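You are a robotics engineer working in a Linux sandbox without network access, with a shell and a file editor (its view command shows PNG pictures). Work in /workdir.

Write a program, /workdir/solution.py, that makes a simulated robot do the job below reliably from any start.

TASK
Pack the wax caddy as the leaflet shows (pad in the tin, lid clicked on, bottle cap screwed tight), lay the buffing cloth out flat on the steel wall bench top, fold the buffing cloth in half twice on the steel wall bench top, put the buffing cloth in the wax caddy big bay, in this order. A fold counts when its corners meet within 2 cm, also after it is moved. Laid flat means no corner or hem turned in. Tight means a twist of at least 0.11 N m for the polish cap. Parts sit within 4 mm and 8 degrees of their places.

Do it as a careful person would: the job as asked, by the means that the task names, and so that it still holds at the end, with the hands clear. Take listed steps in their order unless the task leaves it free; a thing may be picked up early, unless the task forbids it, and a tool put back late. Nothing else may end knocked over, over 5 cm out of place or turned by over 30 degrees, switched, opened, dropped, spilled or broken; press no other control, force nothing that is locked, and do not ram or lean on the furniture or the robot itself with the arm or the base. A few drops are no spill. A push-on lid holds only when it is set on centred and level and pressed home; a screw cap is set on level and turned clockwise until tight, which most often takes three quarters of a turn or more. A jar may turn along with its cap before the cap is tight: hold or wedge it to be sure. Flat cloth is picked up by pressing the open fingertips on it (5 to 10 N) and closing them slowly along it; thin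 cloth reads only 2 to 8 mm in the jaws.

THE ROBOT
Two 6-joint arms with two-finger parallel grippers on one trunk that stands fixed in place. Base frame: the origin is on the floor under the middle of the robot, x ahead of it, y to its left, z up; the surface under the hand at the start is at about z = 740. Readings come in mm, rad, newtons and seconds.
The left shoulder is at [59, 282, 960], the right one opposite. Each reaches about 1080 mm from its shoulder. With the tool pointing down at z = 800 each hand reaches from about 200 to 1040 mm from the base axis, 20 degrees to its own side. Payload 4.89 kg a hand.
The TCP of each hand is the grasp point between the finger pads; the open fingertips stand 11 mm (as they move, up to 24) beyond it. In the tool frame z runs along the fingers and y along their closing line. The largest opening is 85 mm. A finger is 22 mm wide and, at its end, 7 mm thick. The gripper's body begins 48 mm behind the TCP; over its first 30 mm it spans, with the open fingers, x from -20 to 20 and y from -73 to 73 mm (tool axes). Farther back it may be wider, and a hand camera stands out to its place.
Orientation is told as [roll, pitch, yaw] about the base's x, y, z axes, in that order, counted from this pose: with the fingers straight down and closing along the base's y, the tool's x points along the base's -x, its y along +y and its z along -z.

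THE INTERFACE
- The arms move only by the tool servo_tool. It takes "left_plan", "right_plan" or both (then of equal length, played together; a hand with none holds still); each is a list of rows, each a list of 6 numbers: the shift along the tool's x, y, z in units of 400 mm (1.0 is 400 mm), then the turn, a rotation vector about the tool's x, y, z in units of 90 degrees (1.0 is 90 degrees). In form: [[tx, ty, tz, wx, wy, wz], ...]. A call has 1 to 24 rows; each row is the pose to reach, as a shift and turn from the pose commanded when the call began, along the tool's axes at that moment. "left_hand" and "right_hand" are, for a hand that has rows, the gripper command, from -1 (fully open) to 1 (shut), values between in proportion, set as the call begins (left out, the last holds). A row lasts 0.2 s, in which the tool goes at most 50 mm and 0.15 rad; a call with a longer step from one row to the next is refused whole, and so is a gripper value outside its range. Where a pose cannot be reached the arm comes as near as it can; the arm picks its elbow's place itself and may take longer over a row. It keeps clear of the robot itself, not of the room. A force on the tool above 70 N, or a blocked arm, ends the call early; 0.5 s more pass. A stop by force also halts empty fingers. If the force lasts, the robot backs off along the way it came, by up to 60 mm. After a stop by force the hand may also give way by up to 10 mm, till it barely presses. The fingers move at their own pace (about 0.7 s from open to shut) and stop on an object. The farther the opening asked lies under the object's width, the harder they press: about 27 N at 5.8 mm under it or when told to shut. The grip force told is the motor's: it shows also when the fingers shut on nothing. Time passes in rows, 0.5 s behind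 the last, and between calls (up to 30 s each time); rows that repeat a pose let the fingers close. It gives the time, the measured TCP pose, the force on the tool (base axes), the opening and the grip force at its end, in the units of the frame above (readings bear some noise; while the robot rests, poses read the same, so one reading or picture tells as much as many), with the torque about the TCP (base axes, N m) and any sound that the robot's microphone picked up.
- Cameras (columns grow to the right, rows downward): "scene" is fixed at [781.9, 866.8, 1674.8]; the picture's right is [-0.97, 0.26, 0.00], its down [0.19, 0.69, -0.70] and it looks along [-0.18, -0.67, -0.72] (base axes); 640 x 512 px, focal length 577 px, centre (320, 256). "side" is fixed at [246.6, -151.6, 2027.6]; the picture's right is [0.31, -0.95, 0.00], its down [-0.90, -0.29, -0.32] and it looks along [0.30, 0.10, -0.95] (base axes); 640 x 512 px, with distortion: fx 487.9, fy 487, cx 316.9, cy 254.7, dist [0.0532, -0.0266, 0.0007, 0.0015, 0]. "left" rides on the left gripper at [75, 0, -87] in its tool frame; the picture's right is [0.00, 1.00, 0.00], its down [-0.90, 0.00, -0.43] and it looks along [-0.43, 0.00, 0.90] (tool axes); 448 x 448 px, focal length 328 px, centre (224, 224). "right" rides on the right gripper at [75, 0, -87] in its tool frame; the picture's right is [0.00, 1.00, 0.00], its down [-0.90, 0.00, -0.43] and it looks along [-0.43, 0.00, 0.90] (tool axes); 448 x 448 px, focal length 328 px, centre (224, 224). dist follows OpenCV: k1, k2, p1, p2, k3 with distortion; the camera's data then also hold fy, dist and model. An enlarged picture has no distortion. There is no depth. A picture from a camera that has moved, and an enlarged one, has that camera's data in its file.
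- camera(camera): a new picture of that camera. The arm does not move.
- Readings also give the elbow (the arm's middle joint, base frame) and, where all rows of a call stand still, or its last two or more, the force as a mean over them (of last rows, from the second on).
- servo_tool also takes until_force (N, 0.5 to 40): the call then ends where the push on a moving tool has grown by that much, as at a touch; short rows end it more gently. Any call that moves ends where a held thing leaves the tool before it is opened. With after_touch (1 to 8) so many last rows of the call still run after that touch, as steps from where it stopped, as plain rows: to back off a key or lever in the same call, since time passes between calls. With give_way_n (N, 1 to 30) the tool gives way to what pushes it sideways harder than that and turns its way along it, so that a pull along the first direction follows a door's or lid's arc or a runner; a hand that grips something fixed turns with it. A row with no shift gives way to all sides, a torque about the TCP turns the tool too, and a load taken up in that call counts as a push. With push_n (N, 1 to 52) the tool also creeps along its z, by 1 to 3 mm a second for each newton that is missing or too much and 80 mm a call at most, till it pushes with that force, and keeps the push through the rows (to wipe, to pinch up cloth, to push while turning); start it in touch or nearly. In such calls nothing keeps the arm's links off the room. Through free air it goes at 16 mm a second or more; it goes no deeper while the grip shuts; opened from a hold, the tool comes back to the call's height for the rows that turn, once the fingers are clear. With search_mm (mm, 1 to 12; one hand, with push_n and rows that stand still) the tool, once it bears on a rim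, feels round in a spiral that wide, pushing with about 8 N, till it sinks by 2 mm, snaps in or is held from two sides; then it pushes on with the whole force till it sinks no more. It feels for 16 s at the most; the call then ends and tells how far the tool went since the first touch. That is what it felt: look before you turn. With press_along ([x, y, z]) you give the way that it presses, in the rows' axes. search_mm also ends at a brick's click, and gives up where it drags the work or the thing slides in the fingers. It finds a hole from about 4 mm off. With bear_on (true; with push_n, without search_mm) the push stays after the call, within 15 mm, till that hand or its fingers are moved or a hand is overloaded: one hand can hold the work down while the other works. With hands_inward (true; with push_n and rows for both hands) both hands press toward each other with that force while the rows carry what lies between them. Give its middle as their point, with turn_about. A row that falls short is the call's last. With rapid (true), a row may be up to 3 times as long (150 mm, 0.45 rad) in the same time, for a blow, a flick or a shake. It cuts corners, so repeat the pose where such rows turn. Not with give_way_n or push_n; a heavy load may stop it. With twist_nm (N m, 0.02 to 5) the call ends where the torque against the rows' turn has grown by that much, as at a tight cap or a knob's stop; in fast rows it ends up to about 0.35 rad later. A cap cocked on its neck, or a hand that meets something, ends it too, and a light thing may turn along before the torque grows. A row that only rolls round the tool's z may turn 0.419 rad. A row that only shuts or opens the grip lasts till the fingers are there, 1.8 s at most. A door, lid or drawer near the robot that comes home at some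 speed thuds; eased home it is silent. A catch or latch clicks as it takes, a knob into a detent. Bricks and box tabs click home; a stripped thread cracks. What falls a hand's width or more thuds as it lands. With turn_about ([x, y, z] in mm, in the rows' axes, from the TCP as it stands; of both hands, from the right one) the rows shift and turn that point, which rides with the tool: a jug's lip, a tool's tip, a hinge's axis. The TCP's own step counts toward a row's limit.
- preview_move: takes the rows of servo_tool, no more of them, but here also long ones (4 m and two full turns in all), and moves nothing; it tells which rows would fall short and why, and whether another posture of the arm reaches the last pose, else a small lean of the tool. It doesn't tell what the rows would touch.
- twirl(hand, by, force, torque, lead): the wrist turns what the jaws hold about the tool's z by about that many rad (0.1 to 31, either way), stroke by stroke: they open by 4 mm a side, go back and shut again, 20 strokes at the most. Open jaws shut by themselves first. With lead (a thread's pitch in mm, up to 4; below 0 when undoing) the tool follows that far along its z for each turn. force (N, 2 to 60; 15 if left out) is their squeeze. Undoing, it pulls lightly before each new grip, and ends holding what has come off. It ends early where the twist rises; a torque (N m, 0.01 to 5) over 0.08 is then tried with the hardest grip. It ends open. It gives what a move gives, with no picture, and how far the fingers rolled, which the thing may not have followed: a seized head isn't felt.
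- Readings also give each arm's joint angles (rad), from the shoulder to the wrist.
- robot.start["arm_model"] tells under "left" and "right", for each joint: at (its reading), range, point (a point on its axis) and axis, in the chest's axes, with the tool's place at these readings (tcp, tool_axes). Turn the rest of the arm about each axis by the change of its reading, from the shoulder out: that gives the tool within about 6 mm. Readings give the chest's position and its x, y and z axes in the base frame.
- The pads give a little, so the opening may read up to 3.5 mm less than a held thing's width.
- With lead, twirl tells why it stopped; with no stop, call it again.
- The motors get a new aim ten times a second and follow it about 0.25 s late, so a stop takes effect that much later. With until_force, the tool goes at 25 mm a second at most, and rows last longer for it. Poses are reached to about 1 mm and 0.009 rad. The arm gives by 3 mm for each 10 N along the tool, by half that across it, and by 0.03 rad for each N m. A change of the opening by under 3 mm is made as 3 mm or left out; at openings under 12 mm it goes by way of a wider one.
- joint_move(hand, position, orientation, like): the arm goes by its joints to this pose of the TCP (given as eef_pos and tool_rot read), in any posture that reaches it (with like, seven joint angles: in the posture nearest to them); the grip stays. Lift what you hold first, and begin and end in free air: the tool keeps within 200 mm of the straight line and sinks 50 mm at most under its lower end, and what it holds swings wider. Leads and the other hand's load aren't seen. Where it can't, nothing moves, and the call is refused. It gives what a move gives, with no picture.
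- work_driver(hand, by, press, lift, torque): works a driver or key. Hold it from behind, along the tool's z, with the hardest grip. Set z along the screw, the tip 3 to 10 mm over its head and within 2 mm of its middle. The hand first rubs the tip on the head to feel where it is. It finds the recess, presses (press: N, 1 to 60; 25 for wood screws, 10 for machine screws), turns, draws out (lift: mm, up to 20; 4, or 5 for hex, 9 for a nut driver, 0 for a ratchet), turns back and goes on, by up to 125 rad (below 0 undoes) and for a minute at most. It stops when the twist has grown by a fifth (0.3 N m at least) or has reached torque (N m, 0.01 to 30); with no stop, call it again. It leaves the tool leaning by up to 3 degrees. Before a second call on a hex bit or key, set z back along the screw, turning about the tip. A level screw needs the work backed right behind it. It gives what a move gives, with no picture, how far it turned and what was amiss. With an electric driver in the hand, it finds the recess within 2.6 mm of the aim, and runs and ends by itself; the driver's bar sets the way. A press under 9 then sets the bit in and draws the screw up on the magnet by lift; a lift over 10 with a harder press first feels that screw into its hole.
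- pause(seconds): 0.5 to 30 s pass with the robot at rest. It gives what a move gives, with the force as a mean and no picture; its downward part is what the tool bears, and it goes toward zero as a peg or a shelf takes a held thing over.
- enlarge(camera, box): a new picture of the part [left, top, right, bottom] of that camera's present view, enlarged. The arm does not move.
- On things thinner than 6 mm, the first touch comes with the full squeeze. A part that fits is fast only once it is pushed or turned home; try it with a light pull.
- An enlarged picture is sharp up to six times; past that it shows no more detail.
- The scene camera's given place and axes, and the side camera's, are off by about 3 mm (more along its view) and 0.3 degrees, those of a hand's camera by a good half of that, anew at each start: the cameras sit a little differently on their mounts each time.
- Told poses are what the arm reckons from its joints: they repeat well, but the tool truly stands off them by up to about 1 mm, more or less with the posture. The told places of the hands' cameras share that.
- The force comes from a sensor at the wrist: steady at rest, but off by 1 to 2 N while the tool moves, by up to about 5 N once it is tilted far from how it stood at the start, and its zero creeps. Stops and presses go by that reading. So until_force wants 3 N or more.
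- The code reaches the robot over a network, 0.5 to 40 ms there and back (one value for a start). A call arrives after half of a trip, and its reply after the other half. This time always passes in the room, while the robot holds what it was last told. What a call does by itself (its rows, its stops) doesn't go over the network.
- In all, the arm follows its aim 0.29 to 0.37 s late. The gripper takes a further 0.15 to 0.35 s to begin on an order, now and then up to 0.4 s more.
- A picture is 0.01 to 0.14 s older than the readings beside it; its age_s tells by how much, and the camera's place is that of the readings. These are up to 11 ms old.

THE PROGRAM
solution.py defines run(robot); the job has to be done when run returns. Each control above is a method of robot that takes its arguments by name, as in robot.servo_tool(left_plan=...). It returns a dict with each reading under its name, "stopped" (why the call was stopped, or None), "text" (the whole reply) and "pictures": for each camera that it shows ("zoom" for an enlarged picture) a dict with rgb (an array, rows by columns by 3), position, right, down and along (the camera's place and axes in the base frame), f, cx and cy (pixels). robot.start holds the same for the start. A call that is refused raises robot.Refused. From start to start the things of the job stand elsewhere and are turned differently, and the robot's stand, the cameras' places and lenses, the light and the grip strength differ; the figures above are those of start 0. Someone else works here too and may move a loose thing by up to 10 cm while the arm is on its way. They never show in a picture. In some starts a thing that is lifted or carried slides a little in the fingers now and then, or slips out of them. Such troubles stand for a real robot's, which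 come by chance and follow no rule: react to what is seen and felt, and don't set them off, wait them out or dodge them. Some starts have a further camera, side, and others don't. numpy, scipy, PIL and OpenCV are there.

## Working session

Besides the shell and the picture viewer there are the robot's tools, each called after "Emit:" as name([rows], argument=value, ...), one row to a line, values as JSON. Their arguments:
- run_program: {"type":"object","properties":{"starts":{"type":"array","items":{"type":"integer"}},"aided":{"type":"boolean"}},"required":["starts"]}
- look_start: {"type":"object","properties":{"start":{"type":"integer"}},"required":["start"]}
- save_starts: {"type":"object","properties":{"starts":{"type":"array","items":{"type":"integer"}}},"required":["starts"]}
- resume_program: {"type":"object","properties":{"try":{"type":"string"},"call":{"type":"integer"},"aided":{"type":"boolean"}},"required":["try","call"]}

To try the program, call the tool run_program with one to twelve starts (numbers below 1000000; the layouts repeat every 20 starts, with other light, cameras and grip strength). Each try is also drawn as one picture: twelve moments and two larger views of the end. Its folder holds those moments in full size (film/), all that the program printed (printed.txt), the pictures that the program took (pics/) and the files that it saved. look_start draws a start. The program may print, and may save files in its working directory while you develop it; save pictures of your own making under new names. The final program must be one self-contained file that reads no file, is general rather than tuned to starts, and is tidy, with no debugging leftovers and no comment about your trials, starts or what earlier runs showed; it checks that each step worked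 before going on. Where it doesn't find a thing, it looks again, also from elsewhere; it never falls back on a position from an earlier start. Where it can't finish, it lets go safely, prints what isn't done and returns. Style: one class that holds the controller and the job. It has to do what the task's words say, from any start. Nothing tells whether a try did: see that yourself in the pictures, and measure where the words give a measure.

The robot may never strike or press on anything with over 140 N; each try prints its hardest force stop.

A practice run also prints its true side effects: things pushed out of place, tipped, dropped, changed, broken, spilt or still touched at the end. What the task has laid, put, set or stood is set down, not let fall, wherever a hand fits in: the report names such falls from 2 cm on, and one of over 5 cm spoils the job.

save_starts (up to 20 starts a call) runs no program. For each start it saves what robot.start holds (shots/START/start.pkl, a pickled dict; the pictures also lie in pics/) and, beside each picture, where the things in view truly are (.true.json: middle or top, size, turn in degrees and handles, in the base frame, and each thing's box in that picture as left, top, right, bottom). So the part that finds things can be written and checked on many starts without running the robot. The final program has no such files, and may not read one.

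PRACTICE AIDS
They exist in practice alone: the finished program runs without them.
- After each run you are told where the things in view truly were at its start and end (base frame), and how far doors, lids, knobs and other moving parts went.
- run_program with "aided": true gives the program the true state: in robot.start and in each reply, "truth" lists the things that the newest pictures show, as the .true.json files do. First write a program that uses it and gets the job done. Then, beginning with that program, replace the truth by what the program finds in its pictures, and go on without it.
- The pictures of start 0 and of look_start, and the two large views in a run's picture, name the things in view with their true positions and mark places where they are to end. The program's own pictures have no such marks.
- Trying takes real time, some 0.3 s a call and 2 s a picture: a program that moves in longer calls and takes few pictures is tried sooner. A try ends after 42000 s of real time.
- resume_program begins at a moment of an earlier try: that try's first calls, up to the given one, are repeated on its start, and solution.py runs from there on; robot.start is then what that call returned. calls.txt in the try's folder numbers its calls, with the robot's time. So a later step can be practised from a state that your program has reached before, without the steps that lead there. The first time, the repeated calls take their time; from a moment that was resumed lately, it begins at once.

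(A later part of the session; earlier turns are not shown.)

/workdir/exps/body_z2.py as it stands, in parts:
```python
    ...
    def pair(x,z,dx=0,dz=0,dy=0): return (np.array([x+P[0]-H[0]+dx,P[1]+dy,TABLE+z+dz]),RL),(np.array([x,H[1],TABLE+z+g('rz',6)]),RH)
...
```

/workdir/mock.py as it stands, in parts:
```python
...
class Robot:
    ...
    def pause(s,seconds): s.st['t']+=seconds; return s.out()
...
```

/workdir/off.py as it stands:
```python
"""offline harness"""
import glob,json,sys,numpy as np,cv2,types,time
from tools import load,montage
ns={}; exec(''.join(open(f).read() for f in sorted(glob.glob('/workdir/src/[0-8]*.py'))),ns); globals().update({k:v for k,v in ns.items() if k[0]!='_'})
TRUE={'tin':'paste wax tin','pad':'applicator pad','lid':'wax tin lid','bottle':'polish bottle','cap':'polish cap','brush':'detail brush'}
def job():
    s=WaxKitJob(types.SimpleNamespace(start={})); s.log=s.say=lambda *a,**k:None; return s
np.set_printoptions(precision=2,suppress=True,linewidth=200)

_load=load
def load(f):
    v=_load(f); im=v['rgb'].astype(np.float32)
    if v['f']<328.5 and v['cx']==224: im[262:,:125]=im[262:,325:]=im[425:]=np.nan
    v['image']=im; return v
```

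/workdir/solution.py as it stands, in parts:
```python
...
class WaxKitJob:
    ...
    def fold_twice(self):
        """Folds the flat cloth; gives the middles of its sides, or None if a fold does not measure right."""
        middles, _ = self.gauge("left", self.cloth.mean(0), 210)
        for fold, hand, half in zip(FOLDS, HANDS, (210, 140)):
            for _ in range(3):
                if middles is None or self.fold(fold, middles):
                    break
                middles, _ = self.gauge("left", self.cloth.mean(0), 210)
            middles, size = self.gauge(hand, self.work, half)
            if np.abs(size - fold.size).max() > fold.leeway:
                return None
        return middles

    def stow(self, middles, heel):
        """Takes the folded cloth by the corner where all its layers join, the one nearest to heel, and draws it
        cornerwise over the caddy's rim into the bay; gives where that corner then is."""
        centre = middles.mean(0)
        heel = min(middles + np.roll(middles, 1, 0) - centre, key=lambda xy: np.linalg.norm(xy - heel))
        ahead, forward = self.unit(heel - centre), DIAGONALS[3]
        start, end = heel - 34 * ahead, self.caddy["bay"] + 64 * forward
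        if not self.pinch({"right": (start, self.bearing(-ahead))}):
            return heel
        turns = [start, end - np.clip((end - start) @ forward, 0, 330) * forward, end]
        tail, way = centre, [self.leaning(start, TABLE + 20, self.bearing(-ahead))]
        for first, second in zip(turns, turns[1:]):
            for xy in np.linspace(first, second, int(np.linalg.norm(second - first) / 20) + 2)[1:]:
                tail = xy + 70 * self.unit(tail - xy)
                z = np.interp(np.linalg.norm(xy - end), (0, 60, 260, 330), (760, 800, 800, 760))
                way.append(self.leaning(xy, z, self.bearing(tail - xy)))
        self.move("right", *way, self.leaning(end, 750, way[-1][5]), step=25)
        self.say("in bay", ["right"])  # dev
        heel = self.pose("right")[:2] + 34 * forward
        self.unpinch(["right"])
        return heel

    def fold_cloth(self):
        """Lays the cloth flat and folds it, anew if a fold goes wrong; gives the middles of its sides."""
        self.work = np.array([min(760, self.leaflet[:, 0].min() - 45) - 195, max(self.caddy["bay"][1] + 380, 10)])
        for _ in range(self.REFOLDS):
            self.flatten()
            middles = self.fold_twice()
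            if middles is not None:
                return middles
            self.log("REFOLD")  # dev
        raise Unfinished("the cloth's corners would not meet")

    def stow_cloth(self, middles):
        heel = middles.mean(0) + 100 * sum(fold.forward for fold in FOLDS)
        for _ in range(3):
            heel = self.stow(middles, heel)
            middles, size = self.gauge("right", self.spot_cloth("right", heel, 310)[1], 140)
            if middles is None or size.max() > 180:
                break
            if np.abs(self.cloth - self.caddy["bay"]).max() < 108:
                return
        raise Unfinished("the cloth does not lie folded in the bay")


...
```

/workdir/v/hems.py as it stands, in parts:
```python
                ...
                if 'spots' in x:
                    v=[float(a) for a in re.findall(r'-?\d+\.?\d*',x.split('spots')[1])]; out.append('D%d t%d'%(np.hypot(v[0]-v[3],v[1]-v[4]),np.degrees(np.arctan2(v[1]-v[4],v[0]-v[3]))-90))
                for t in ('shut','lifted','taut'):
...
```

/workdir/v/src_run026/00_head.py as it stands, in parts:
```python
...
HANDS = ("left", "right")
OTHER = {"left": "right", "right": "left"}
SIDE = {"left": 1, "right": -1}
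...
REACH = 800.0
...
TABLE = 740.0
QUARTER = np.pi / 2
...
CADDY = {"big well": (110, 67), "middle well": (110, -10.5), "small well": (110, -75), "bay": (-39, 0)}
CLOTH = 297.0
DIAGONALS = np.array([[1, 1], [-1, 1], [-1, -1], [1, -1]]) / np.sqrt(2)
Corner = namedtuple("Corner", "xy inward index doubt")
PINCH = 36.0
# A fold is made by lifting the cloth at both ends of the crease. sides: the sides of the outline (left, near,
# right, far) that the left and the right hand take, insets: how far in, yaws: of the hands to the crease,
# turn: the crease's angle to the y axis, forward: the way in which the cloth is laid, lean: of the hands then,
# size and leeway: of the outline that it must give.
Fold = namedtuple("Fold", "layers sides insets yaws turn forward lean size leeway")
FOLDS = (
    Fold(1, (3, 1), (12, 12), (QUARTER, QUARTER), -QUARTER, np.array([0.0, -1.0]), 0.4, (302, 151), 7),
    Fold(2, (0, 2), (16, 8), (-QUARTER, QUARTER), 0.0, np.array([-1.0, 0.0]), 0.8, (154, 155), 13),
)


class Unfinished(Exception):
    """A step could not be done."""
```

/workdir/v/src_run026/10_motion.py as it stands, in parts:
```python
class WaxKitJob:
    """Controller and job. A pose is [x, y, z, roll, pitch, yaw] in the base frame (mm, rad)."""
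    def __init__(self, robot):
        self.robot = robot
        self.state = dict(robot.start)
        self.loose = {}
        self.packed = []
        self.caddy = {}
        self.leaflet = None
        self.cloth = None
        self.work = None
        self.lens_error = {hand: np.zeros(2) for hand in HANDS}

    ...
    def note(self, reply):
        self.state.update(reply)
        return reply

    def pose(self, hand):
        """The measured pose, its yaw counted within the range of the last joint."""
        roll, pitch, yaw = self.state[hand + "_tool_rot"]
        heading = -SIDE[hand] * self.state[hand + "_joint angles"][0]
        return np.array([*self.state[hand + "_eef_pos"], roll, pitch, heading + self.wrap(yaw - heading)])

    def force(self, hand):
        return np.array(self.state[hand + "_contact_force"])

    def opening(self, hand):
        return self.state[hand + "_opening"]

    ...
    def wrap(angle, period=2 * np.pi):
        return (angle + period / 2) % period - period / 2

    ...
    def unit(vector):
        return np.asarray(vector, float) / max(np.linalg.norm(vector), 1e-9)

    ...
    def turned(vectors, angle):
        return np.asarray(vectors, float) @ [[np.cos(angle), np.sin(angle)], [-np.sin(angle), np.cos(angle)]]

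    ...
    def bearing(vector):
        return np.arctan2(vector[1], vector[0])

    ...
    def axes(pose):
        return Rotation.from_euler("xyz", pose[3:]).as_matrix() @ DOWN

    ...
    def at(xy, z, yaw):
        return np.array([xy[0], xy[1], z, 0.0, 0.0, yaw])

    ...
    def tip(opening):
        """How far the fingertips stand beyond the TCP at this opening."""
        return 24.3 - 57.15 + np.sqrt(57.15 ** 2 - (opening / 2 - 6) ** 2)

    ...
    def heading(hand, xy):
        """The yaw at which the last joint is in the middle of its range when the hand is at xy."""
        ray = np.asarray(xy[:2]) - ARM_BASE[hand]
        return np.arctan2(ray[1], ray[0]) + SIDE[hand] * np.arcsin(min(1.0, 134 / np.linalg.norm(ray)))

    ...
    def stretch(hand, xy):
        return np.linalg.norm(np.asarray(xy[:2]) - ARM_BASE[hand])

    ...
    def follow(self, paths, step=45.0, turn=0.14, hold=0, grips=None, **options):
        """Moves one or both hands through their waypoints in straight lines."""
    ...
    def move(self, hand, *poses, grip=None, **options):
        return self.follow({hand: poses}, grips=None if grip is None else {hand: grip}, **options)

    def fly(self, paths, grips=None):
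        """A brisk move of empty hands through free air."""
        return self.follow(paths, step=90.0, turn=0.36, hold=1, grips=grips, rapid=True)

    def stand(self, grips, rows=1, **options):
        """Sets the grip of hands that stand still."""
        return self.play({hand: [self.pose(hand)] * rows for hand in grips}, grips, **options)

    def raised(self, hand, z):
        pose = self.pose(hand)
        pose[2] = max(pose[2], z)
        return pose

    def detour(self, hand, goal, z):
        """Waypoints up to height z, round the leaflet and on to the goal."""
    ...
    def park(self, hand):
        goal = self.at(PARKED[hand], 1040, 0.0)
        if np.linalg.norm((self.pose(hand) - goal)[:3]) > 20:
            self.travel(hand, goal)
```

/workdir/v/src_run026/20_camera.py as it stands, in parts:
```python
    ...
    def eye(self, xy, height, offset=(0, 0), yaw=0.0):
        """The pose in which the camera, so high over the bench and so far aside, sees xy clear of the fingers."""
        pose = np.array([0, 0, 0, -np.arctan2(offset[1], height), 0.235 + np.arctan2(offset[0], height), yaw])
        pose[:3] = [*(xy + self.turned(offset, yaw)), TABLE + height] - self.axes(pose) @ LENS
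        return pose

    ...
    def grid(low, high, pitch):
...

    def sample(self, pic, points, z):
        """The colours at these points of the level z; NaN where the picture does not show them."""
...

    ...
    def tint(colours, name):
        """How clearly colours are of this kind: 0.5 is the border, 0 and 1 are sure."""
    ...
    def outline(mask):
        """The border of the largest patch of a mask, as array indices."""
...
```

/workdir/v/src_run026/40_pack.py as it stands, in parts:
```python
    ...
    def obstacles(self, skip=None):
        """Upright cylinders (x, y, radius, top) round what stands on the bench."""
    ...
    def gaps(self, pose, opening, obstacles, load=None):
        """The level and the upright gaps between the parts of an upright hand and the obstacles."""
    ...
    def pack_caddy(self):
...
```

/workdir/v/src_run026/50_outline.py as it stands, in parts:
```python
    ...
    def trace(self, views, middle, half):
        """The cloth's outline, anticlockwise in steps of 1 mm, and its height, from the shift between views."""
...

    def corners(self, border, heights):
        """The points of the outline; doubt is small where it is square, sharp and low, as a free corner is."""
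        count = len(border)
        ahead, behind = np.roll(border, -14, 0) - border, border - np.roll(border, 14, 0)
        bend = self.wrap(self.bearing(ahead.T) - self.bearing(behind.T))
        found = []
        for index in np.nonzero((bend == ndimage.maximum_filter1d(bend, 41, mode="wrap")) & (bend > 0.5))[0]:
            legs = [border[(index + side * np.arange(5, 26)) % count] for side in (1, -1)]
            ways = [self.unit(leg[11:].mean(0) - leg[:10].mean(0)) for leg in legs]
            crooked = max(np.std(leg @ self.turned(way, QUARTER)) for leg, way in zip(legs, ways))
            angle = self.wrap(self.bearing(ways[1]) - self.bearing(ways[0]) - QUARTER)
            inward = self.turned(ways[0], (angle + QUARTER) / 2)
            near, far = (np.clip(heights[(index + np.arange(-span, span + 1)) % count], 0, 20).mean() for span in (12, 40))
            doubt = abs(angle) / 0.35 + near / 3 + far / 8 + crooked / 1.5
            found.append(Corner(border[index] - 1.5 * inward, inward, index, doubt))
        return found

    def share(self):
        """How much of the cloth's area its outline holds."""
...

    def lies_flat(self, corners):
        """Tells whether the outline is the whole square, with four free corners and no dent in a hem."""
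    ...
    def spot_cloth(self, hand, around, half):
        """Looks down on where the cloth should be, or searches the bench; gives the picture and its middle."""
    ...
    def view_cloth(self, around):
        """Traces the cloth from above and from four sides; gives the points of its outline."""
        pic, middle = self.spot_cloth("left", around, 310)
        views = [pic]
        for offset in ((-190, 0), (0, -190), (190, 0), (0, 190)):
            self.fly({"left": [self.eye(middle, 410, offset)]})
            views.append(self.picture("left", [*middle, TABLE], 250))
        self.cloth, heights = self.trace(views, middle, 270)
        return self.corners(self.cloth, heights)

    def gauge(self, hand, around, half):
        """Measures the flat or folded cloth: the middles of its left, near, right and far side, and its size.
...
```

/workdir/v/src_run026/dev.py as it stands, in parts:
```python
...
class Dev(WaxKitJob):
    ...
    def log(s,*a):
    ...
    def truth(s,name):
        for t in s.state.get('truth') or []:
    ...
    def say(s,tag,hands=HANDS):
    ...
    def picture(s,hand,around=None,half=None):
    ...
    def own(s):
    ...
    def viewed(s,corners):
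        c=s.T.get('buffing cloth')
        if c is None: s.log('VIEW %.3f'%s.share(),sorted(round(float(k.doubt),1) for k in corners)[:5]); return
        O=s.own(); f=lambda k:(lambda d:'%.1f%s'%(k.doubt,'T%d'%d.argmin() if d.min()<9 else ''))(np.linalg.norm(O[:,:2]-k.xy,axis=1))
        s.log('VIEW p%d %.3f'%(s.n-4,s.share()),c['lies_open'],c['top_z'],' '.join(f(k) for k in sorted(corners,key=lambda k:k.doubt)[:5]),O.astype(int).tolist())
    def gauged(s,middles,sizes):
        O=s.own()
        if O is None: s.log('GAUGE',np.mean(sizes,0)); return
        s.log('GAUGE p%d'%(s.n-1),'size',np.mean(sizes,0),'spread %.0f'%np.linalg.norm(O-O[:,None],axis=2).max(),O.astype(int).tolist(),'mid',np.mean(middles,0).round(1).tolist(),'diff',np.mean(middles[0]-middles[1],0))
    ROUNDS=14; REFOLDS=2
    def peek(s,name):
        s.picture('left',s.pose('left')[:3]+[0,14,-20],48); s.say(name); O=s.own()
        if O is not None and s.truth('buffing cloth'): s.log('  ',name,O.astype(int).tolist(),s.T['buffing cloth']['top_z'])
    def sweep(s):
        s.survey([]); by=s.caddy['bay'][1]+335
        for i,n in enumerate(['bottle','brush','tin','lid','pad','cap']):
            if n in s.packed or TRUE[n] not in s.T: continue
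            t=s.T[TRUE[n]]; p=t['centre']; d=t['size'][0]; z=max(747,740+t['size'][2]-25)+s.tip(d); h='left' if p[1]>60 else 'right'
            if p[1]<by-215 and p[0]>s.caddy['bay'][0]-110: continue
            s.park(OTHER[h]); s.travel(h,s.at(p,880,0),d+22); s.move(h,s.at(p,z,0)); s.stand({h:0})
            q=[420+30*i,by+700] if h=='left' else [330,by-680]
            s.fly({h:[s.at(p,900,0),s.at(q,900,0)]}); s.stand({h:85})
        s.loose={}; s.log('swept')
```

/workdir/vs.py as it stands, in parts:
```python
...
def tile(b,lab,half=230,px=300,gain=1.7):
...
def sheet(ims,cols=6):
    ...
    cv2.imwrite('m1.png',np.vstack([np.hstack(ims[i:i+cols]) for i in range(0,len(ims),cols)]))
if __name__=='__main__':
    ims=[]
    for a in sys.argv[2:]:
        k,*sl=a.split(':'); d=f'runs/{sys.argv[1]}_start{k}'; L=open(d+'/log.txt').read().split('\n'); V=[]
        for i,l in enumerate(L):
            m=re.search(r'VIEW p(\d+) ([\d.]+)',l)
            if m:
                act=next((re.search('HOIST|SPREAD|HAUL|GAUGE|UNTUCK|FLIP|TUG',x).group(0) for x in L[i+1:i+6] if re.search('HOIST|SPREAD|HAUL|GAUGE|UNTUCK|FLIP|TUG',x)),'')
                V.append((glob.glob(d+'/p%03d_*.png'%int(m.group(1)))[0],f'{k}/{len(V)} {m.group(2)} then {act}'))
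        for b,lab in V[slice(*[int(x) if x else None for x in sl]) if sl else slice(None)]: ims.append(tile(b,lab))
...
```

View /workdir/m1.png

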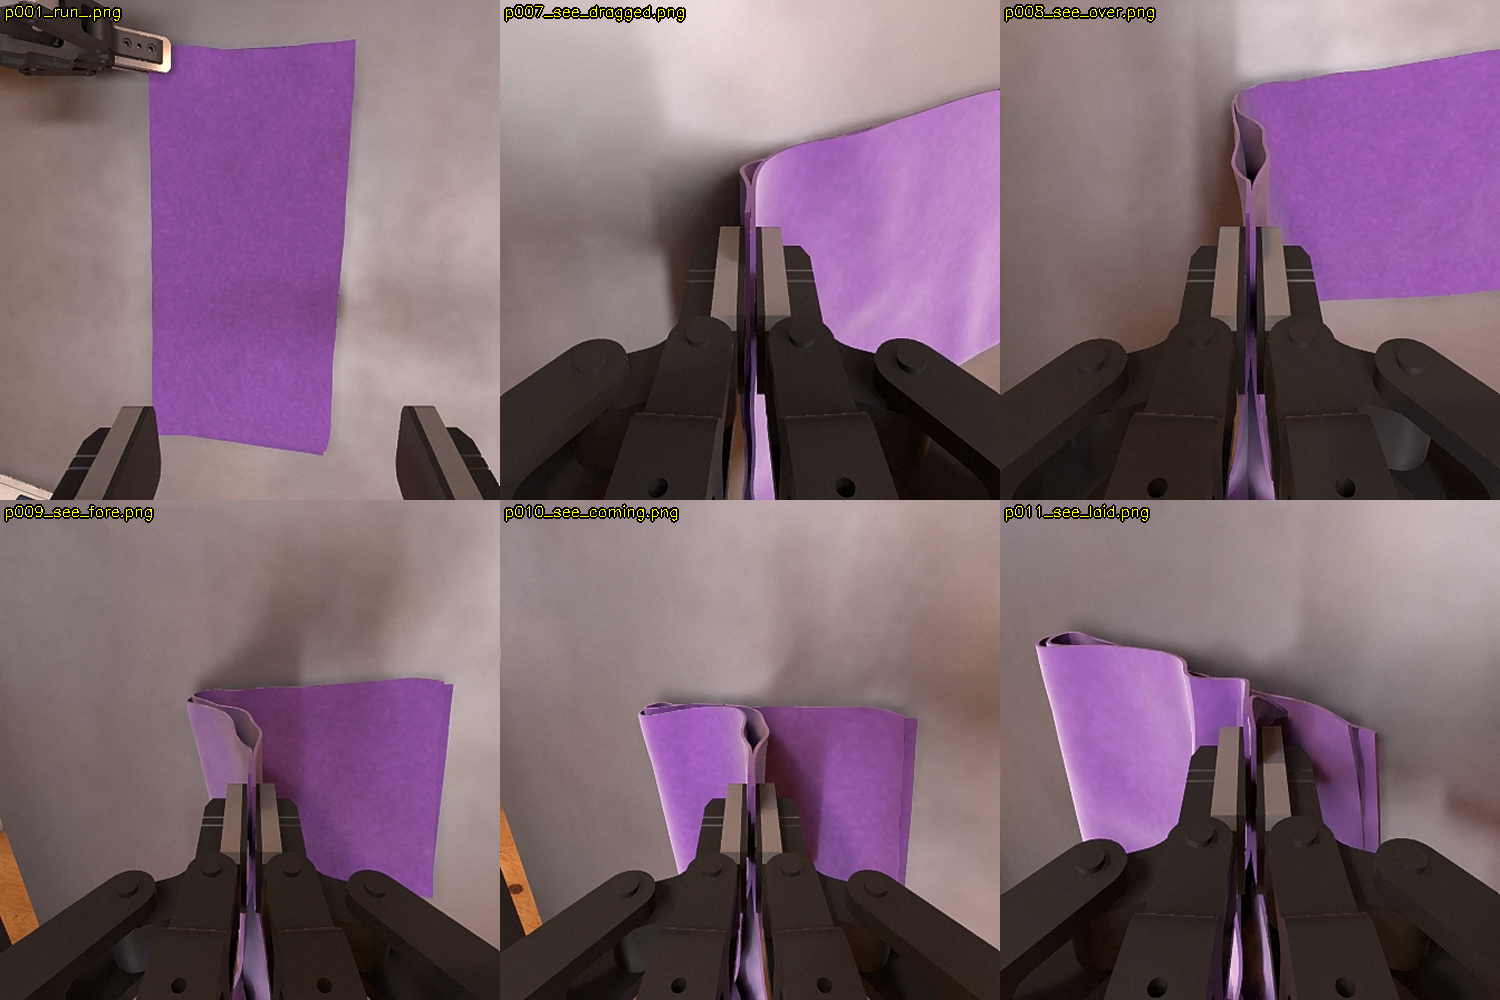

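```bash
cd /workdir; python3 - <<'E'
import re
p='src/00_head.py'; t=open(p).read()
a=t.index('Corner = namedtuple'); b=t.index('class Unfinished')
t=t[:a]+'''PINCH = 36.0
STEEP = 0.87
ROUNDS = 30
# A point of the cloth's outline. legs: the ways along the outline from it, anticlockwise and clockwise.
Corner = namedtuple("Corner", "xy legs inward index doubt")
# Where a hand can pinch the outline. onward: the way along it toward the other hand.
Hold = namedtuple("Hold", "xy onward doubt at_corner")


'''+t[b:]
open(p,'w').write(t)

p='src/10_motion.py'; t=open(p).read()
t=t.replace('''    def force(self, hand):''','''    def fingertips(self, hand):
        pose = self.pose(hand)
        return pose[:3] + self.tip(0) * self.axes(pose)[:, 2]

    def force(self, hand):''')
open(p,'w').write(t)

p='src/50_outline.py'; t=open(p).read()
t=t.replace('''            near, far = (np.clip(heights[(index + np.arange(-span, span + 1)) % count], 0, 20).mean() for span in (12, 40))
            doubt = abs(angle) / 0.35 + near / 3 + far / 8 + crooked / 1.5
            found.append(Corner(border[index] - 1.5 * inward, inward, index, doubt))
        return found
''','''            doubt = abs(angle) / 0.35 + crooked / 1.5 + self.bulk(heights, index)
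            found.append(Corner(border[index] - 1.5 * inward, ways, inward, index, doubt))
        return found

    @staticmethod
    def bulk(heights, index):
        """A measure of how high the outline stands round one of its points."""
        near, far = (np.clip(heights.take(index + np.arange(-span, span + 1), mode="wrap"), 0, 20).mean()
                     for span in (12, 40))
        return near / 3 + far / 8
''')
t=t.replace('''gives the points of its outline."""''','''gives the heights along its outline."""''')
t=t.replace('''        return self.corners(self.cloth, heights)
''','''        return heights
''')
t=t.replace('''    def corners(self, border, heights):''','''    def corners(self, heights):''').replace('''        count = len(border)
''','''        border, count = self.cloth, len(self.cloth)
''')
t+='''
    def outermost(self, pic, around, way):
        """The corner of the lying cloth that is near around and points this way, or None."""
        points = self.grid(around - 35, around + 35, 0.7)
        purple = cv2.blur(np.nan_to_num(self.tint(self.sample(pic, points, TABLE + 2), "purple")), (3, 3)) > 0.5
        if purple.mean() < 0.02:
            return None
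        corner = points[purple][(points[purple] @ way).argmax()]
        return corner if np.abs(corner - around).max() < 32 else None
'''
open(p,'w').write(t)
E
cat > src/60_cloth.py <<'E'

    # --------------------------------------------------------- handling the cloth

    def leaning(self, xy, z, yaw, forward=(0, 0), lean=0.0):
        """The pose with the shut fingertips at xy and z and the hand leaning forward over them."""
        turn = Rotation.from_rotvec([-lean * forward[1], lean * forward[0], 0]) * Rotation.from_euler("z", yaw)
        roll, pitch, about = turn.as_euler("xyz")
        return np.array([*([*xy, z] + turn.apply([0, 0, self.tip(0)])), roll, pitch, yaw + self.wrap(about - yaw)])

    def abreast(self, way, width, **options):
        """Moves both hands, so far apart, through steps of (middle, z, turn of their line, yaws to it, lean)."""
        return self.follow(
            {hand: [self.leaning(middle + self.turned([0, SIDE[hand] * width / 2], turn), z, turn + yaws[index], *lean)
                    for middle, z, turn, yaws, *lean in way] for index, hand in enumerate(HANDS)}, **options)

    @staticmethod
    def elbow_room(turn):
        """How near the hands may come to each other when their line is turned so far from the y axis."""
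        return 132 + 70 * np.sin(turn) ** 2

    def awkward(self, hand, xy, yaw):
        """By how much (mm) a hand on the bench there would overreach or crowd what stands near."""
        gap = np.maximum(*self.gaps(self.leaning(xy, TABLE, yaw), 40, self.obstacles("cloth"))).min()
        return (3 * max(0, self.stretch(hand, xy) - REACH - 40) + max(0, 230 - xy[0]) + 3 * max(0, 5 - gap)
                + 200 * max(0, abs(yaw - self.heading(hand, xy)) - 2.8))

    def touch(self, spots, opening, push):
        """Presses the open fingertips on the cloth at {hand: (xy, yaw)}; False if a hand does not get there."""
        grips = dict.fromkeys(spots, opening)
        hover = {hand: self.at(xy, 830, yaw) for hand, (xy, yaw) in spots.items()}
        self.fly({hand: self.detour(hand, pose, 900) for hand, pose in hover.items()}, grips)
        if any(np.linalg.norm((self.pose(hand) - pose)[:3]) > 8 for hand, pose in hover.items()):
            self.say("blocked")  # dev
            return False
        self.follow({hand: [self.at(xy, TABLE + 4 + self.tip(opening), yaw)] for hand, (xy, yaw) in spots.items()},
                    step=25)
        self.stand(grips, rows=3, push_n=push)
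        return True

    def lift_off(self, hands):
        self.follow({hand: [self.raised(hand, 830)] for hand in hands}, step=25)

    def holds_cloth(self, *hands):
        return all(1.3 < self.opening(hand) < 20 for hand in hands)

    def pinch(self, spots, slack=None, trial=0.0):
        """Pinches the cloth up at the spots, the hands first pushing it together by slack, and lifts it by trial;
        False if a hand misses it or loses it."""
        self.log("spots", {h: (xy.round(), round(float(np.degrees(y)))) for h, (xy, y) in spots.items()})  # dev
        if not self.touch(spots, PINCH, 7):
            return False
        if slack is not None:
            self.follow({hand: [self.pose(hand) - [*(SIDE[hand] * slack / 2), 0, 0, 0, 0]] for hand in HANDS},
                        step=6, push_n=7)
        self.stand(dict.fromkeys(spots, 0), rows=2, push_n=7)
        self.say("shut", spots)  # dev
        if trial and self.holds_cloth(*spots):
            pressing = {hand: self.pose(hand) for hand in spots}
            self.follow({hand: [pose + [0, 0, trial, 0, 0, 0]] for hand, pose in pressing.items()}, step=20, hold=2)
            self.say("trial", spots)  # dev
            if not self.holds_cloth(*spots):
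                self.follow({hand: [pose + [0, 0, 3, 0, 0, 0]] for hand, pose in pressing.items()}, step=20)
        if self.holds_cloth(*spots):
            return True
        self.unpinch(spots)
        return False

    def unpinch(self, hands):
        """Opens the pressing fingertips, which smooths out what they gathered, and lifts them off."""
        self.stand(dict.fromkeys(hands, PINCH + 6), rows=3, push_n=5)
        self.lift_off(hands)

    # ---------------------------------------------------------------- laying flat

    def trail(self, hand, body):
        """Hangs the cloth from one hand and lays it down by drawing it over the bench; body: where it lay."""
        start = self.pose(hand)

        def plan(forward):
            yaw = start[5] + self.wrap(self.bearing(-forward) - self.bearing(body))
            ends = self.work - 260 * forward, self.work + 230 * forward
            return 20 * abs(yaw - start[5]) + sum(self.awkward(hand, xy, yaw) for xy in ends), yaw, forward, *ends
        _, yaw, forward, first, last = min(map(plan, DIAGONALS), key=lambda option: option[0])
        self.move(hand, self.raised(hand, 860), *self.detour(hand, self.at(first, 1150, yaw), 1150),
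                  self.at(first + 50 * forward, 1110, yaw), self.at(last - 60 * forward, 800, yaw),
                  self.at(last, 768, yaw), step=40)
        self.say("trailed %s" % forward, [hand])  # dev
        self.unpinch([hand])

    def hoist(self, corner, inset):
        """Shakes the cloth out by one corner; False if that is not caught."""
        xy = corner.xy + inset * corner.inward
        hand, yaw = min(((hand, self.wrap(self.bearing(way))) for hand in HANDS for way in (corner.inward, -corner.inward)),
                        key=lambda hold: self.stretch(hold[0], xy) + 10 * self.awkward(hold[0], xy, hold[1]) + abs(hold[1]))
        self.park(OTHER[hand])
        if not self.pinch({hand: (xy, yaw)}, trial=60):
            return False
        self.trail(hand, corner.inward)
        return True

    def holds_along(self, corners, heights, sense, inset):
        """The holds from which the other hand is reached anticlockwise (sense 1) or clockwise (-1)."""
        holds = []
        for corner in corners:
            onward = corner.legs[sense < 0]
            holds.append(Hold(corner.xy + self.turned([inset, 12 * sense], self.bearing(onward)), onward, corner.doubt, True))
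        for index in range(0, len(self.cloth), 12):
            behind, ahead = self.cloth.take([index - 20 * sense, index + 20 * sense], 0, mode="wrap")
            onward = self.unit(ahead - behind)
            doubt = 3 + self.bulk(heights, index) + (40 - np.linalg.norm(ahead - behind)) / 2
            holds.append(Hold((ahead + behind) / 2 + self.turned(12 * onward, sense * QUARTER), onward, doubt, False))
        return holds

    def pairing(self, left, right, tried):
        """How poor two holds are as the ends of one hem, and the hands' spots there."""
        across = left.xy - right.xy
        turn, width = self.wrap(self.bearing(across) - QUARTER), np.linalg.norm(across)
        whole = left.at_corner and right.at_corner
        cost = (3 * max(0, abs(turn) - 1.3) + max(0, self.elbow_room(turn) + 22 - width) / 4
                + 3.5 * (width > CLOTH - 45) + (0 if whole else abs(width - 225) / 70))
        spots = {}
        for hand, hold in zip(HANDS, (left, right)):
            twist = self.wrap(self.bearing(hold.onward) + SIDE[hand] * QUARTER - turn)
            spots[hand] = hold.xy, turn + twist
            cost += hold.doubt + (0.8 if whole else 2.5) * abs(twist) + 2 * sum(np.hypot(*(hold.xy - xy)) < 35 for xy in tried)
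        return cost, spots

    def best_hem(self, corners, heights, inset, tried):
        """The cost and the spots of the best hold for two hands, and the side (x) on which the cloth lies of them."""
        holds = {sense: self.holds_along(corners, heights, sense, inset) for sense in (1, -1)}
        pairs = [(*self.pairing(left, right, tried), side) for side in (1, -1)
                 for left in holds[side] for right in holds[-side] if left.at_corner or right.at_corner]
        return min(((cost + sum(self.awkward(hand, *spot) for hand, spot in spots.items()) / 8, spots, side)
                    for cost, spots, side in sorted(pairs, key=lambda pair: pair[0])[:200]), key=lambda pair: pair[0])

    def take_hem(self, spots):
        """Pinches the cloth at both spots, lifts it and draws it taut; gives the width, or None if it is lost."""
        across = spots["left"][0] - spots["right"][0]
        turn = self.wrap(self.bearing(across) - QUARTER)
        slack = min(PINCH, np.linalg.norm(across) - self.elbow_room(turn))
        if not self.pinch(spots, slack * self.unit(across) if slack > 5 else None, trial=70):
            return None
        left, right = (self.pose(hand) for hand in HANDS)
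        middle, twists = (left + right)[:2] / 2, np.array([left[5], right[5]]) - turn
        way = [(middle + (self.work - middle) * done, z, turn * (1 - done), twists * (1 - done))
               for done, z in ((0, 1036), (0.33, 1066), (0.67, 1066), (1, 1066))]
        self.abreast(way, max(self.elbow_room(turn), 0.95 * np.linalg.norm((left - right)[:2])), step=40)
        self.say("lifted")  # dev
        if self.holds_cloth(*HANDS) and self.pose("left")[2] > 1050:
            self.abreast(way[-1:], 380, step=5, until_force=3)
            width = np.linalg.norm((self.pose("left") - self.pose("right"))[:2]) - 8
            self.say("taut %.0f" % (width + 8))  # dev
            if self.holds_cloth(*HANDS):
                return width
        hand = "left" if self.holds_cloth("left") else "right"
        self.stand({OTHER[hand]: 40})
        self.park(OTHER[hand])
        self.trail(hand, self.work - self.pose(hand)[:2])
        return None

    def spread(self, width, side, turned_over):
        """Lays the hanging cloth down so that it trails behind the held hem on this side (x)."""
        way = ((195, 1066), (185, 1035), (90, 1000), (-160, 780), (-195, 770), (-195, 765 if turned_over else 741))
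        self.abreast([(self.work + (side * x, 0), z, 0, (0, 0)) for x, z in way], width, step=35)
        if turned_over:
            self.stand(dict.fromkeys(HANDS, 40))
        else:
            self.stand(dict.fromkeys(HANDS, 40), rows=3, push_n=5)
            self.follow({hand: [self.pose(hand) + [0, SIDE[hand] * 23, 0, 0, 0, 0]] for hand in HANDS}, step=6, push_n=5)
        self.lift_off(HANDS)

    def haul(self, side):
        """Draws the cloth back by its trailing corners, which pulls out the wrinkles that the fingers left."""
        ways = {hand: np.array([side, SIDE[hand]]) for hand in HANDS}
        spots = {hand: (self.cloth[(self.cloth @ way).argmax()] - 20 * way, 0.0) for hand, way in ways.items()}
        room = min(110, min(195 - side * (xy[0] - self.work[0]) for xy, _ in spots.values()))
        if room > 20 and self.touch(spots, 10, 5):
            self.follow({hand: [self.pose(hand) + [side * room, 3 * SIDE[hand], 0, 0, 0, 0]] for hand in HANDS},
                        step=12, push_n=5)
            self.lift_off(HANDS)

    def flatten(self):
        """Works the cloth by its free corners till it is seen to lie flat.

        A corner that still lies tucked under after the cloth was spread by a whole hem is freed by turning it over."""
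        tried, trailing, last = [], 0, None
        while self.rounds < ROUNDS:
            self.rounds += 1
            heights = self.view_cloth(self.cloth.mean(0))
            corners = self.corners(heights)
            self.viewed(corners)  # dev
            if self.lies_flat(corners):
                return
            if not corners:
                continue
            if last == "spread" and self.share() > 0.85 and sum(corner.doubt < 4 for corner in corners) > 3:
                self.log("HAUL")  # dev
                self.haul(trailing)
                last = "hauled"
                continue
            inset = (35, 30, 40)[len(tried) // 2 % 3]
            cost, spots, side = self.best_hem(corners, heights, inset, tried)
            self.log("pair %.1f" % cost, side)  # dev
            if cost > 13:
                corner = min(corners, key=lambda corner: corner.doubt + sum(np.hypot(*(corner.xy - xy)) < 20 for xy in tried))
                self.log("HOIST", corner.xy, round(corner.doubt, 1))  # dev
                tried += [corner.xy] * 2
                if self.hoist(corner, inset):
                    tried, last, self.cloth = [], None, self.work[None]
                continue
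            turn_over = last in ("spread", "hauled") and self.share() > 0.8 and any(
                trailing * (xy - self.cloth.mean(0))[0] < 0 for xy, _ in spots.values())
            self.log("FLIP" if turn_over else "SPREAD")  # dev
            width = self.take_hem(spots)
            tried += [xy for xy, _ in spots.values()]
            if width:
                trailing = -side if turn_over else side
                self.spread(width, trailing, turn_over)
                tried, last, self.cloth = [], "spread" if 180 < width < 225 and not turn_over else None, self.work[None]
        raise Unfinished("the cloth could not be laid flat")
E
cat > src/70_fold.py <<'E'

    # -------------------------------------------------------- folding and stowing

    def fold_across(self, middles):
        """Lifts the cloth at both ends of the crease till its halves hang, and lays them down toward the caddy."""
        near, far = middles[[1, 3]]
        along = self.unit(far - near)
        turn, yaws = self.wrap(self.bearing(along) - QUARTER), (QUARTER, QUARTER)
        ends = far - 12 * along, near + 12 * along
        if not self.pinch({hand: (xy, turn + QUARTER) for hand, xy in zip(HANDS, ends)}, trial=20):
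            return False
        hang = (CLOTH - PINCH) / 2
        last = np.array([min(705, self.leaflet[:, 0].min() - 45) - CLOTH / 2, self.work[1] - 56])
        way = [(np.mean(ends, 0), TABLE + hang + 25, turn, yaws)]
        way += [(last + (0, back), TABLE + z, -QUARTER, yaws, (0, -1), lean * STEEP)
                for back, z, lean in ((hang + 150, hang + 25, 0), (hang + 125, hang - 8, 0), (hang + 60, hang - 16, 0.2),
                                      (hang - 20, 0.45 * hang, 0.7), (25, 25, 1), (0, 14, 1))]
        self.abreast(way, np.linalg.norm(ends[0] - ends[1]) + 1, step=25)
        self.say("fold1 laid")  # dev
        return True

    def withdraw(self, opening, shifts):
        """Opens the hands, draws them off the cloth by {hand: shift} and raises them."""
        self.stand(dict.fromkeys(shifts, opening))
        self.follow({hand: [self.pose(hand) + [*shift, 0, 0, 0] + [0, 0, up, 0, 0, 0] for up in (0, 80)]
                     for hand, shift in shifts.items()}, step=12)

    def view_strip(self, heel):
        """The near and the far open corner of the once folded cloth, or None if its layers do not cover."""
        middle = heel + (CLOTH / 2, CLOTH / 4)
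        self.fly({"left": [self.raised("left", 930), self.eye(middle, 400, (0, 90))]}, {"left": 85})
        self.note(self.robot.pause(seconds=0.5))
        pic = self.picture("left", [*middle, TABLE], 200)
        far, near, hinge = (self.outermost(pic, middle + np.sign(way) * (CLOTH / 2, CLOTH / 4), way)
                            for way in DIAGONALS[[0, 1, 3]])
        self.log("STRIP heel", heel, "near", near, "far", far, "hinge", hinge); self.report()  # dev
        if any(xy is None for xy in (far, near, hinge)):
            return None
        return (near, far) if np.hypot(*(far - near)) < CLOTH + 12 and np.hypot(*(far - hinge)) < CLOTH / 2 + 8 else None

    def catch_hem(self, heel, corner):
        """While the right hand lifts the strip by its heel, the left one slips a finger under the near hem, runs
        along that to the open corner and shuts on both layers."""
        def left(x, y, z, opening):
            return self.leaning(heel + (x + opening / 2 * np.cos(STEEP), y), TABLE + z + opening / 2 * np.sin(STEEP),
                                -QUARTER, (-1, 0), STEEP)

        def right(x, y, z):
            return self.leaning(heel + (x, y), TABLE + z, 0.0, (0, -1), STEEP)
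        x, y = corner - heel
        self.fly({"left": [self.at(heel + (-10, 150), 900, -QUARTER)]}, {"left": 44})
        for *place, opening, lifted, step in (
                (-30, 85, 70, 44, (20, 26, 42), 20), (-20, 52, 7.4, 44, (20, 26, 42), 20), (20, 52, 7.4, 44, (20, 26, 42), 10),
                (20, 64, 9, 12, (18, 24, 34), 6), (20 + x / 2, 94, 7.4, 12, (16, 21, 26), 10),
                (21 + x, y - 21, 7.4, 12, (15, 19, 22), 10)):
            for _ in range(4):
                stop = self.follow({"left": [left(*place, opening)], "right": [right(*lifted)]}, step=step, turn=0.11,
                                   grips={"left": opening})["stopped"]
                if "left the tool" not in (stop or ""):
                    break
            self.short({"left": left(*place, opening), "right": right(*lifted)})  # dev
        self.stand({"left": 0})
        self.peek("caught")  # dev
        return self.holds_cloth(*HANDS)

    def swing(self, way, width):
        """Moves the held hem through steps of (x, y, z, lean, twist): the place and lean of the left fingertips
        and the twist of the right hand, which holds it nearer to its edge."""
        self.follow({"left": [self.leaning((x, y), TABLE + z, -QUARTER, (1, 0), lean) for x, y, z, lean, _ in way],
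                     "right": [self.leaning((x - 6 * np.cos(twist), y - width), TABLE + z + 6 * np.sin(twist), -twist,
                                            (0, -1), STEEP) for x, y, z, _, twist in way]}, step=20, turn=0.11)
        x, y, z, lean, twist = way[-1]; self.short({"left": self.leaning((x, y), TABLE + z, -QUARTER, (1, 0), lean), "right": self.leaning((x - 6 * np.cos(twist), y - width), TABLE + z + 6 * np.sin(twist), -twist, (0, -1), STEEP)})  # dev

    def fold_over(self, far):
        """Draws the strip back from the leaflet and lays the held hem over onto the far one; gives the middle of the
        folded cloth."""
        y = self.fingertips("left")[1]
        width = y - self.fingertips("right")[1]
        end = min(far[0] - 40, self.leaflet[:, 0].min() - 150)
        self.swing([(end - 273, y, 20, -0.35, 0.3), (end - 230, y, 83, -0.35, 0.87), (end - 146, y, 133, 0, QUARTER),
                    (end - 85, y, 97, 0.3, 2.0)], width)
        expected = np.array([end, y + 21])
        self.note(self.robot.pause(seconds=0.5))
        seen = self.outermost(self.picture("left", [*expected, TABLE], 70), expected, DIAGONALS[0])
        self.log("FAR expected", expected, "seen", seen); self.report()  # dev
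        end, y = (expected if seen is None else seen - 1) - (0, 21)
        self.swing([(end - 47, y, 50, 0.5, 2.35), (end - 20, y, 13, 0.6, 2.8)], width)
        self.peek("laid")  # dev
        self.withdraw(15, {"left": (26, 0, 6), "right": (0, -24, 6)})
        return np.array([end, y + 21]) - CLOTH / 4

    def fold_twice(self):
        """Folds the flat cloth; gives the middles of its sides, or None if a fold does not measure right."""
        for _ in range(4):
            middles, size = self.gauge("left", self.cloth.mean(0), 210)
            if size.min() < CLOTH - 20:
                return None
            if self.fold_across(middles):
                break
        else:
            return None
        heel, back_off = self.fingertips("right")[:2] - (12, 18), (0, -17, 14)
        held = self.holds_cloth(*HANDS)
        self.withdraw(24, {"left": back_off})
        for _ in range(2):
            corners = self.view_strip(heel) if held else None
            if corners is None:
                break
            if self.catch_hem(heel, corners[0]):
                middles, size = self.gauge("right", self.fold_over(corners[1]), 140)
                return middles if np.abs(size - CLOTH / 2 - 2).max() < self.LEEWAY else None
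            self.withdraw(24, {"left": (-30, 0, 15)})
            held = self.holds_cloth("right")
        self.withdraw(24, {"right": back_off})
        return None

    def stow(self, middles, heel):
        """Takes the folded cloth by the corner where all its layers join, the one nearest to heel, and draws it
        cornerwise over the caddy's rim into the bay; gives where that corner then is."""
        centre = middles.mean(0)
        heel = min(middles + np.roll(middles, 1, 0) - centre, key=lambda xy: np.linalg.norm(xy - heel))
        ahead, forward = self.unit(heel - centre), DIAGONALS[3]
        start, end = heel - 34 * ahead, self.caddy["bay"] + 64 * forward
        if not self.pinch({"right": (start, self.bearing(-ahead))}, trial=15):
            return heel
        turns = [start, end - np.clip((end - start) @ forward, 0, 330) * forward, end]
        tail, way = centre, [self.leaning(start, TABLE + 20, self.bearing(-ahead))]
        for first, second in zip(turns, turns[1:]):
            for xy in np.linspace(first, second, int(np.linalg.norm(second - first) / 20) + 2)[1:]:
                tail = xy + 70 * self.unit(tail - xy)
                z = np.interp(np.linalg.norm(xy - end), (0, 60, 260, 330), (760, 800, 800, 760))
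                way.append(self.leaning(xy, z, self.bearing(tail - xy)))
        self.move("right", *way, self.leaning(end, 750, way[-1][5]), step=25)
        self.say("in bay", ["right"])  # dev
        heel = self.pose("right")[:2] + 34 * forward
        self.unpinch(["right"])
        return heel

    def fold_cloth(self):
        """Lays the cloth flat and folds it, anew if a fold goes wrong; gives the middles of its sides."""
        self.work = np.array([min(760, self.leaflet[:, 0].min() - 45) - 195, max(self.caddy["bay"][1] + 380, 10)])
        while True:
            self.flatten()
            middles = self.fold_twice()
            if middles is not None:
                return middles
            self.log("REFOLD")  # dev

    def stow_cloth(self, middles):
        heel = middles.mean(0) - 100
        for _ in range(3):
            heel = self.stow(middles, heel)
            middles, size = self.gauge("right", self.spot_cloth("right", heel, 310)[1], 140)
            if middles is None or size.max() > 180:
                break
            if np.abs(self.cloth - self.caddy["bay"]).max() < 108:
                return
        raise Unfinished("the cloth does not lie folded in the bay")
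E
cat > src/90_main.py <<'E'

    # ------------------------------------------------------------------- the job

    def let_down(self):
        """Lowers whatever a hand still holds till it bears, and opens the hand."""
        for hand in HANDS:
            if self.state[hand + "_grip_force"] > 2 and self.opening(hand) > 0.7:
                pose = self.pose(hand)
                self.move(hand, self.at(pose, TABLE + 28, pose[5]), step=5, until_force=4)
                self.stand({hand: min(85, self.opening(hand) + 12)})

    def do(self):
        steps = ["pack the caddy", "lay the cloth flat and fold it twice", "put the cloth in the bay"]
        try:
            self.pack_caddy()
            steps.pop(0)
            middles = self.fold_cloth()
            steps.pop(0)
            self.stow_cloth(middles)
            print("The job is done.")
        except (Unfinished, self.robot.Refused) as trouble:
            print(f"Stopped, as {trouble}. Not done: {'; '.join(steps)}.")
            self.let_down()
        for hand in HANDS:
            self.park(hand)


def run(robot):
    WaxKitJob(robot).do()
E
sed -i 's/        self.work = None/        self.work = None\n        self.rounds = 0/' src/10_motion.py
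python3 - <<'E'
p='/workdir/src/dev.py'; t=open(p).read()
t=t.replace("    ROUNDS=14; REFOLDS=2\n","""    LEEWAY=14
    def report(s):
        O=s.own()
        if O is not None and s.truth('buffing cloth'): s.log('   true',O.round(1).tolist(),s.T['buffing cloth']['top_z'])
    def short(s,poses):
        for h,p in poses.items():
            e=np.linalg.norm((s.pose(h)-p)[:3]); a=np.abs((s.pose(h)-p)[3:]).max()
            if e>3 or a>.05: s.log('  SHORT',h,round(e),round(a,2),p.round(1),s.state['stopped'])
""")
a=t.index("    def peek("); b=t.index("    def sweep")
t=t[:a]+"""    def peek(s,name):
        p=s.pose('left'); s.picture('left',p[:3]+s.axes(p)@[0,0,25],80); s.say(name); s.report()
"""+t[b:]
open(p,'w').write(t)
E
```

```text
(no output)
```

```bash
cd /workdir; python3 - <<'E'
p='src/10_motion.py'; t=open(p).read()
t=t.replace('''        heading = -SIDE[hand] * self.state[hand + "_joint angles"][0]
        return np.array([*self.state[hand + "_eef_pos"], roll, pitch, heading + self.wrap(yaw - heading)])''','''        joints = self.state[hand + "_joint angles"]
        roughly = SIDE[hand] * (joints[-1] - joints[0])
        return np.array([*self.state[hand + "_eef_pos"], roll, pitch, roughly + self.wrap(yaw - roughly)])''')
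open(p,'w').write(t)
p='src/70_fold.py'; t=open(p).read()
t=t.replace('(end - 273, y, 20','(end - 270, y, 20').replace('13, 0.6, 2.8)','13, 0.6, 2.7)')
open(p,'w').write(t)
E
cat > vh.py <<'E'
"""python3 vh.py run start[:a:b] ... : plan views with the hold that best_hem picks now"""
from vs import *
import pickle,os
def state(d,n):
    c=f'/tmp/vh_{d.replace("/","_")}_{n}.pkl'
    s=job(); l=[x for x in open(d+'/log.txt') if '] survey' in x][0]; v=[float(a) for a in re.findall(r'-?\d+\.?\d*',l.split('survey')[1])][:6]
    s.leaflet=np.array(v[2:]).reshape(2,2); s.caddy={k:np.array(v[:2])+[39,0]+x for k,x in CADDY.items()}
    if not os.path.exists(c):
        V=[load(glob.glob(d+'/p%03d_*.png'%(n+i))[0]) for i in range(5)]
        pickle.dump(s.trace(V,np.array(V[1]['around'][:2]),270),open(c,'wb'))
    s.cloth,h=pickle.load(open(c,'rb')); return s,h
if __name__=='__main__':
  ims=[]
  for a in sys.argv[2:]:
    k,*sl=a.split(':'); d=f'runs/{sys.argv[1]}_start{k}'; N=[int(m) for m in re.findall(r'VIEW p(\d+)',open(d+'/log.txt').read())]
    for j,n in list(enumerate(N))[slice(*[int(x) if x else None for x in sl]) if sl else slice(None)]:
        s,h=state(d,n); C=s.corners(h); t0=time.time(); cost,spots,side=s.best_hem(C,h,35,[]); dt=time.time()-t0
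        b=glob.glob(d+'/p%03d_*.png'%n)[0]; im=tile(b,f'{k}/{j} cost {cost:.1f} side {side} {dt:.1f}s'); v=load(b); m=np.array(v['known']['buffing cloth']['centre'][:2]); px=lambda xy:tuple(int(q) for q in ((xy-m+230)/460*300)[::-1])
        for c in C: cv2.putText(im,'%.1f'%c.doubt,px(c.xy-22*c.inward),0,.33,(0,110,0),1)
        for hand,(xy,yaw) in spots.items():
            for sg in (-1,1): cv2.line(im,px(xy+s.turned([-11,sg*21],yaw)),px(xy+s.turned([11,sg*21],yaw)),(255,0,0) if hand=='left' else (0,160,255),3)
        ims.append(im)
  sheet(ims)
E
time python3 vh.py 026 52:0:6 54:1:4 56:1:4 58:1:6 59:1:6 61:1:6 57:0:3
```

```text
real	0m27.214s
user	0m26.293s
sys	0m1.354s
```

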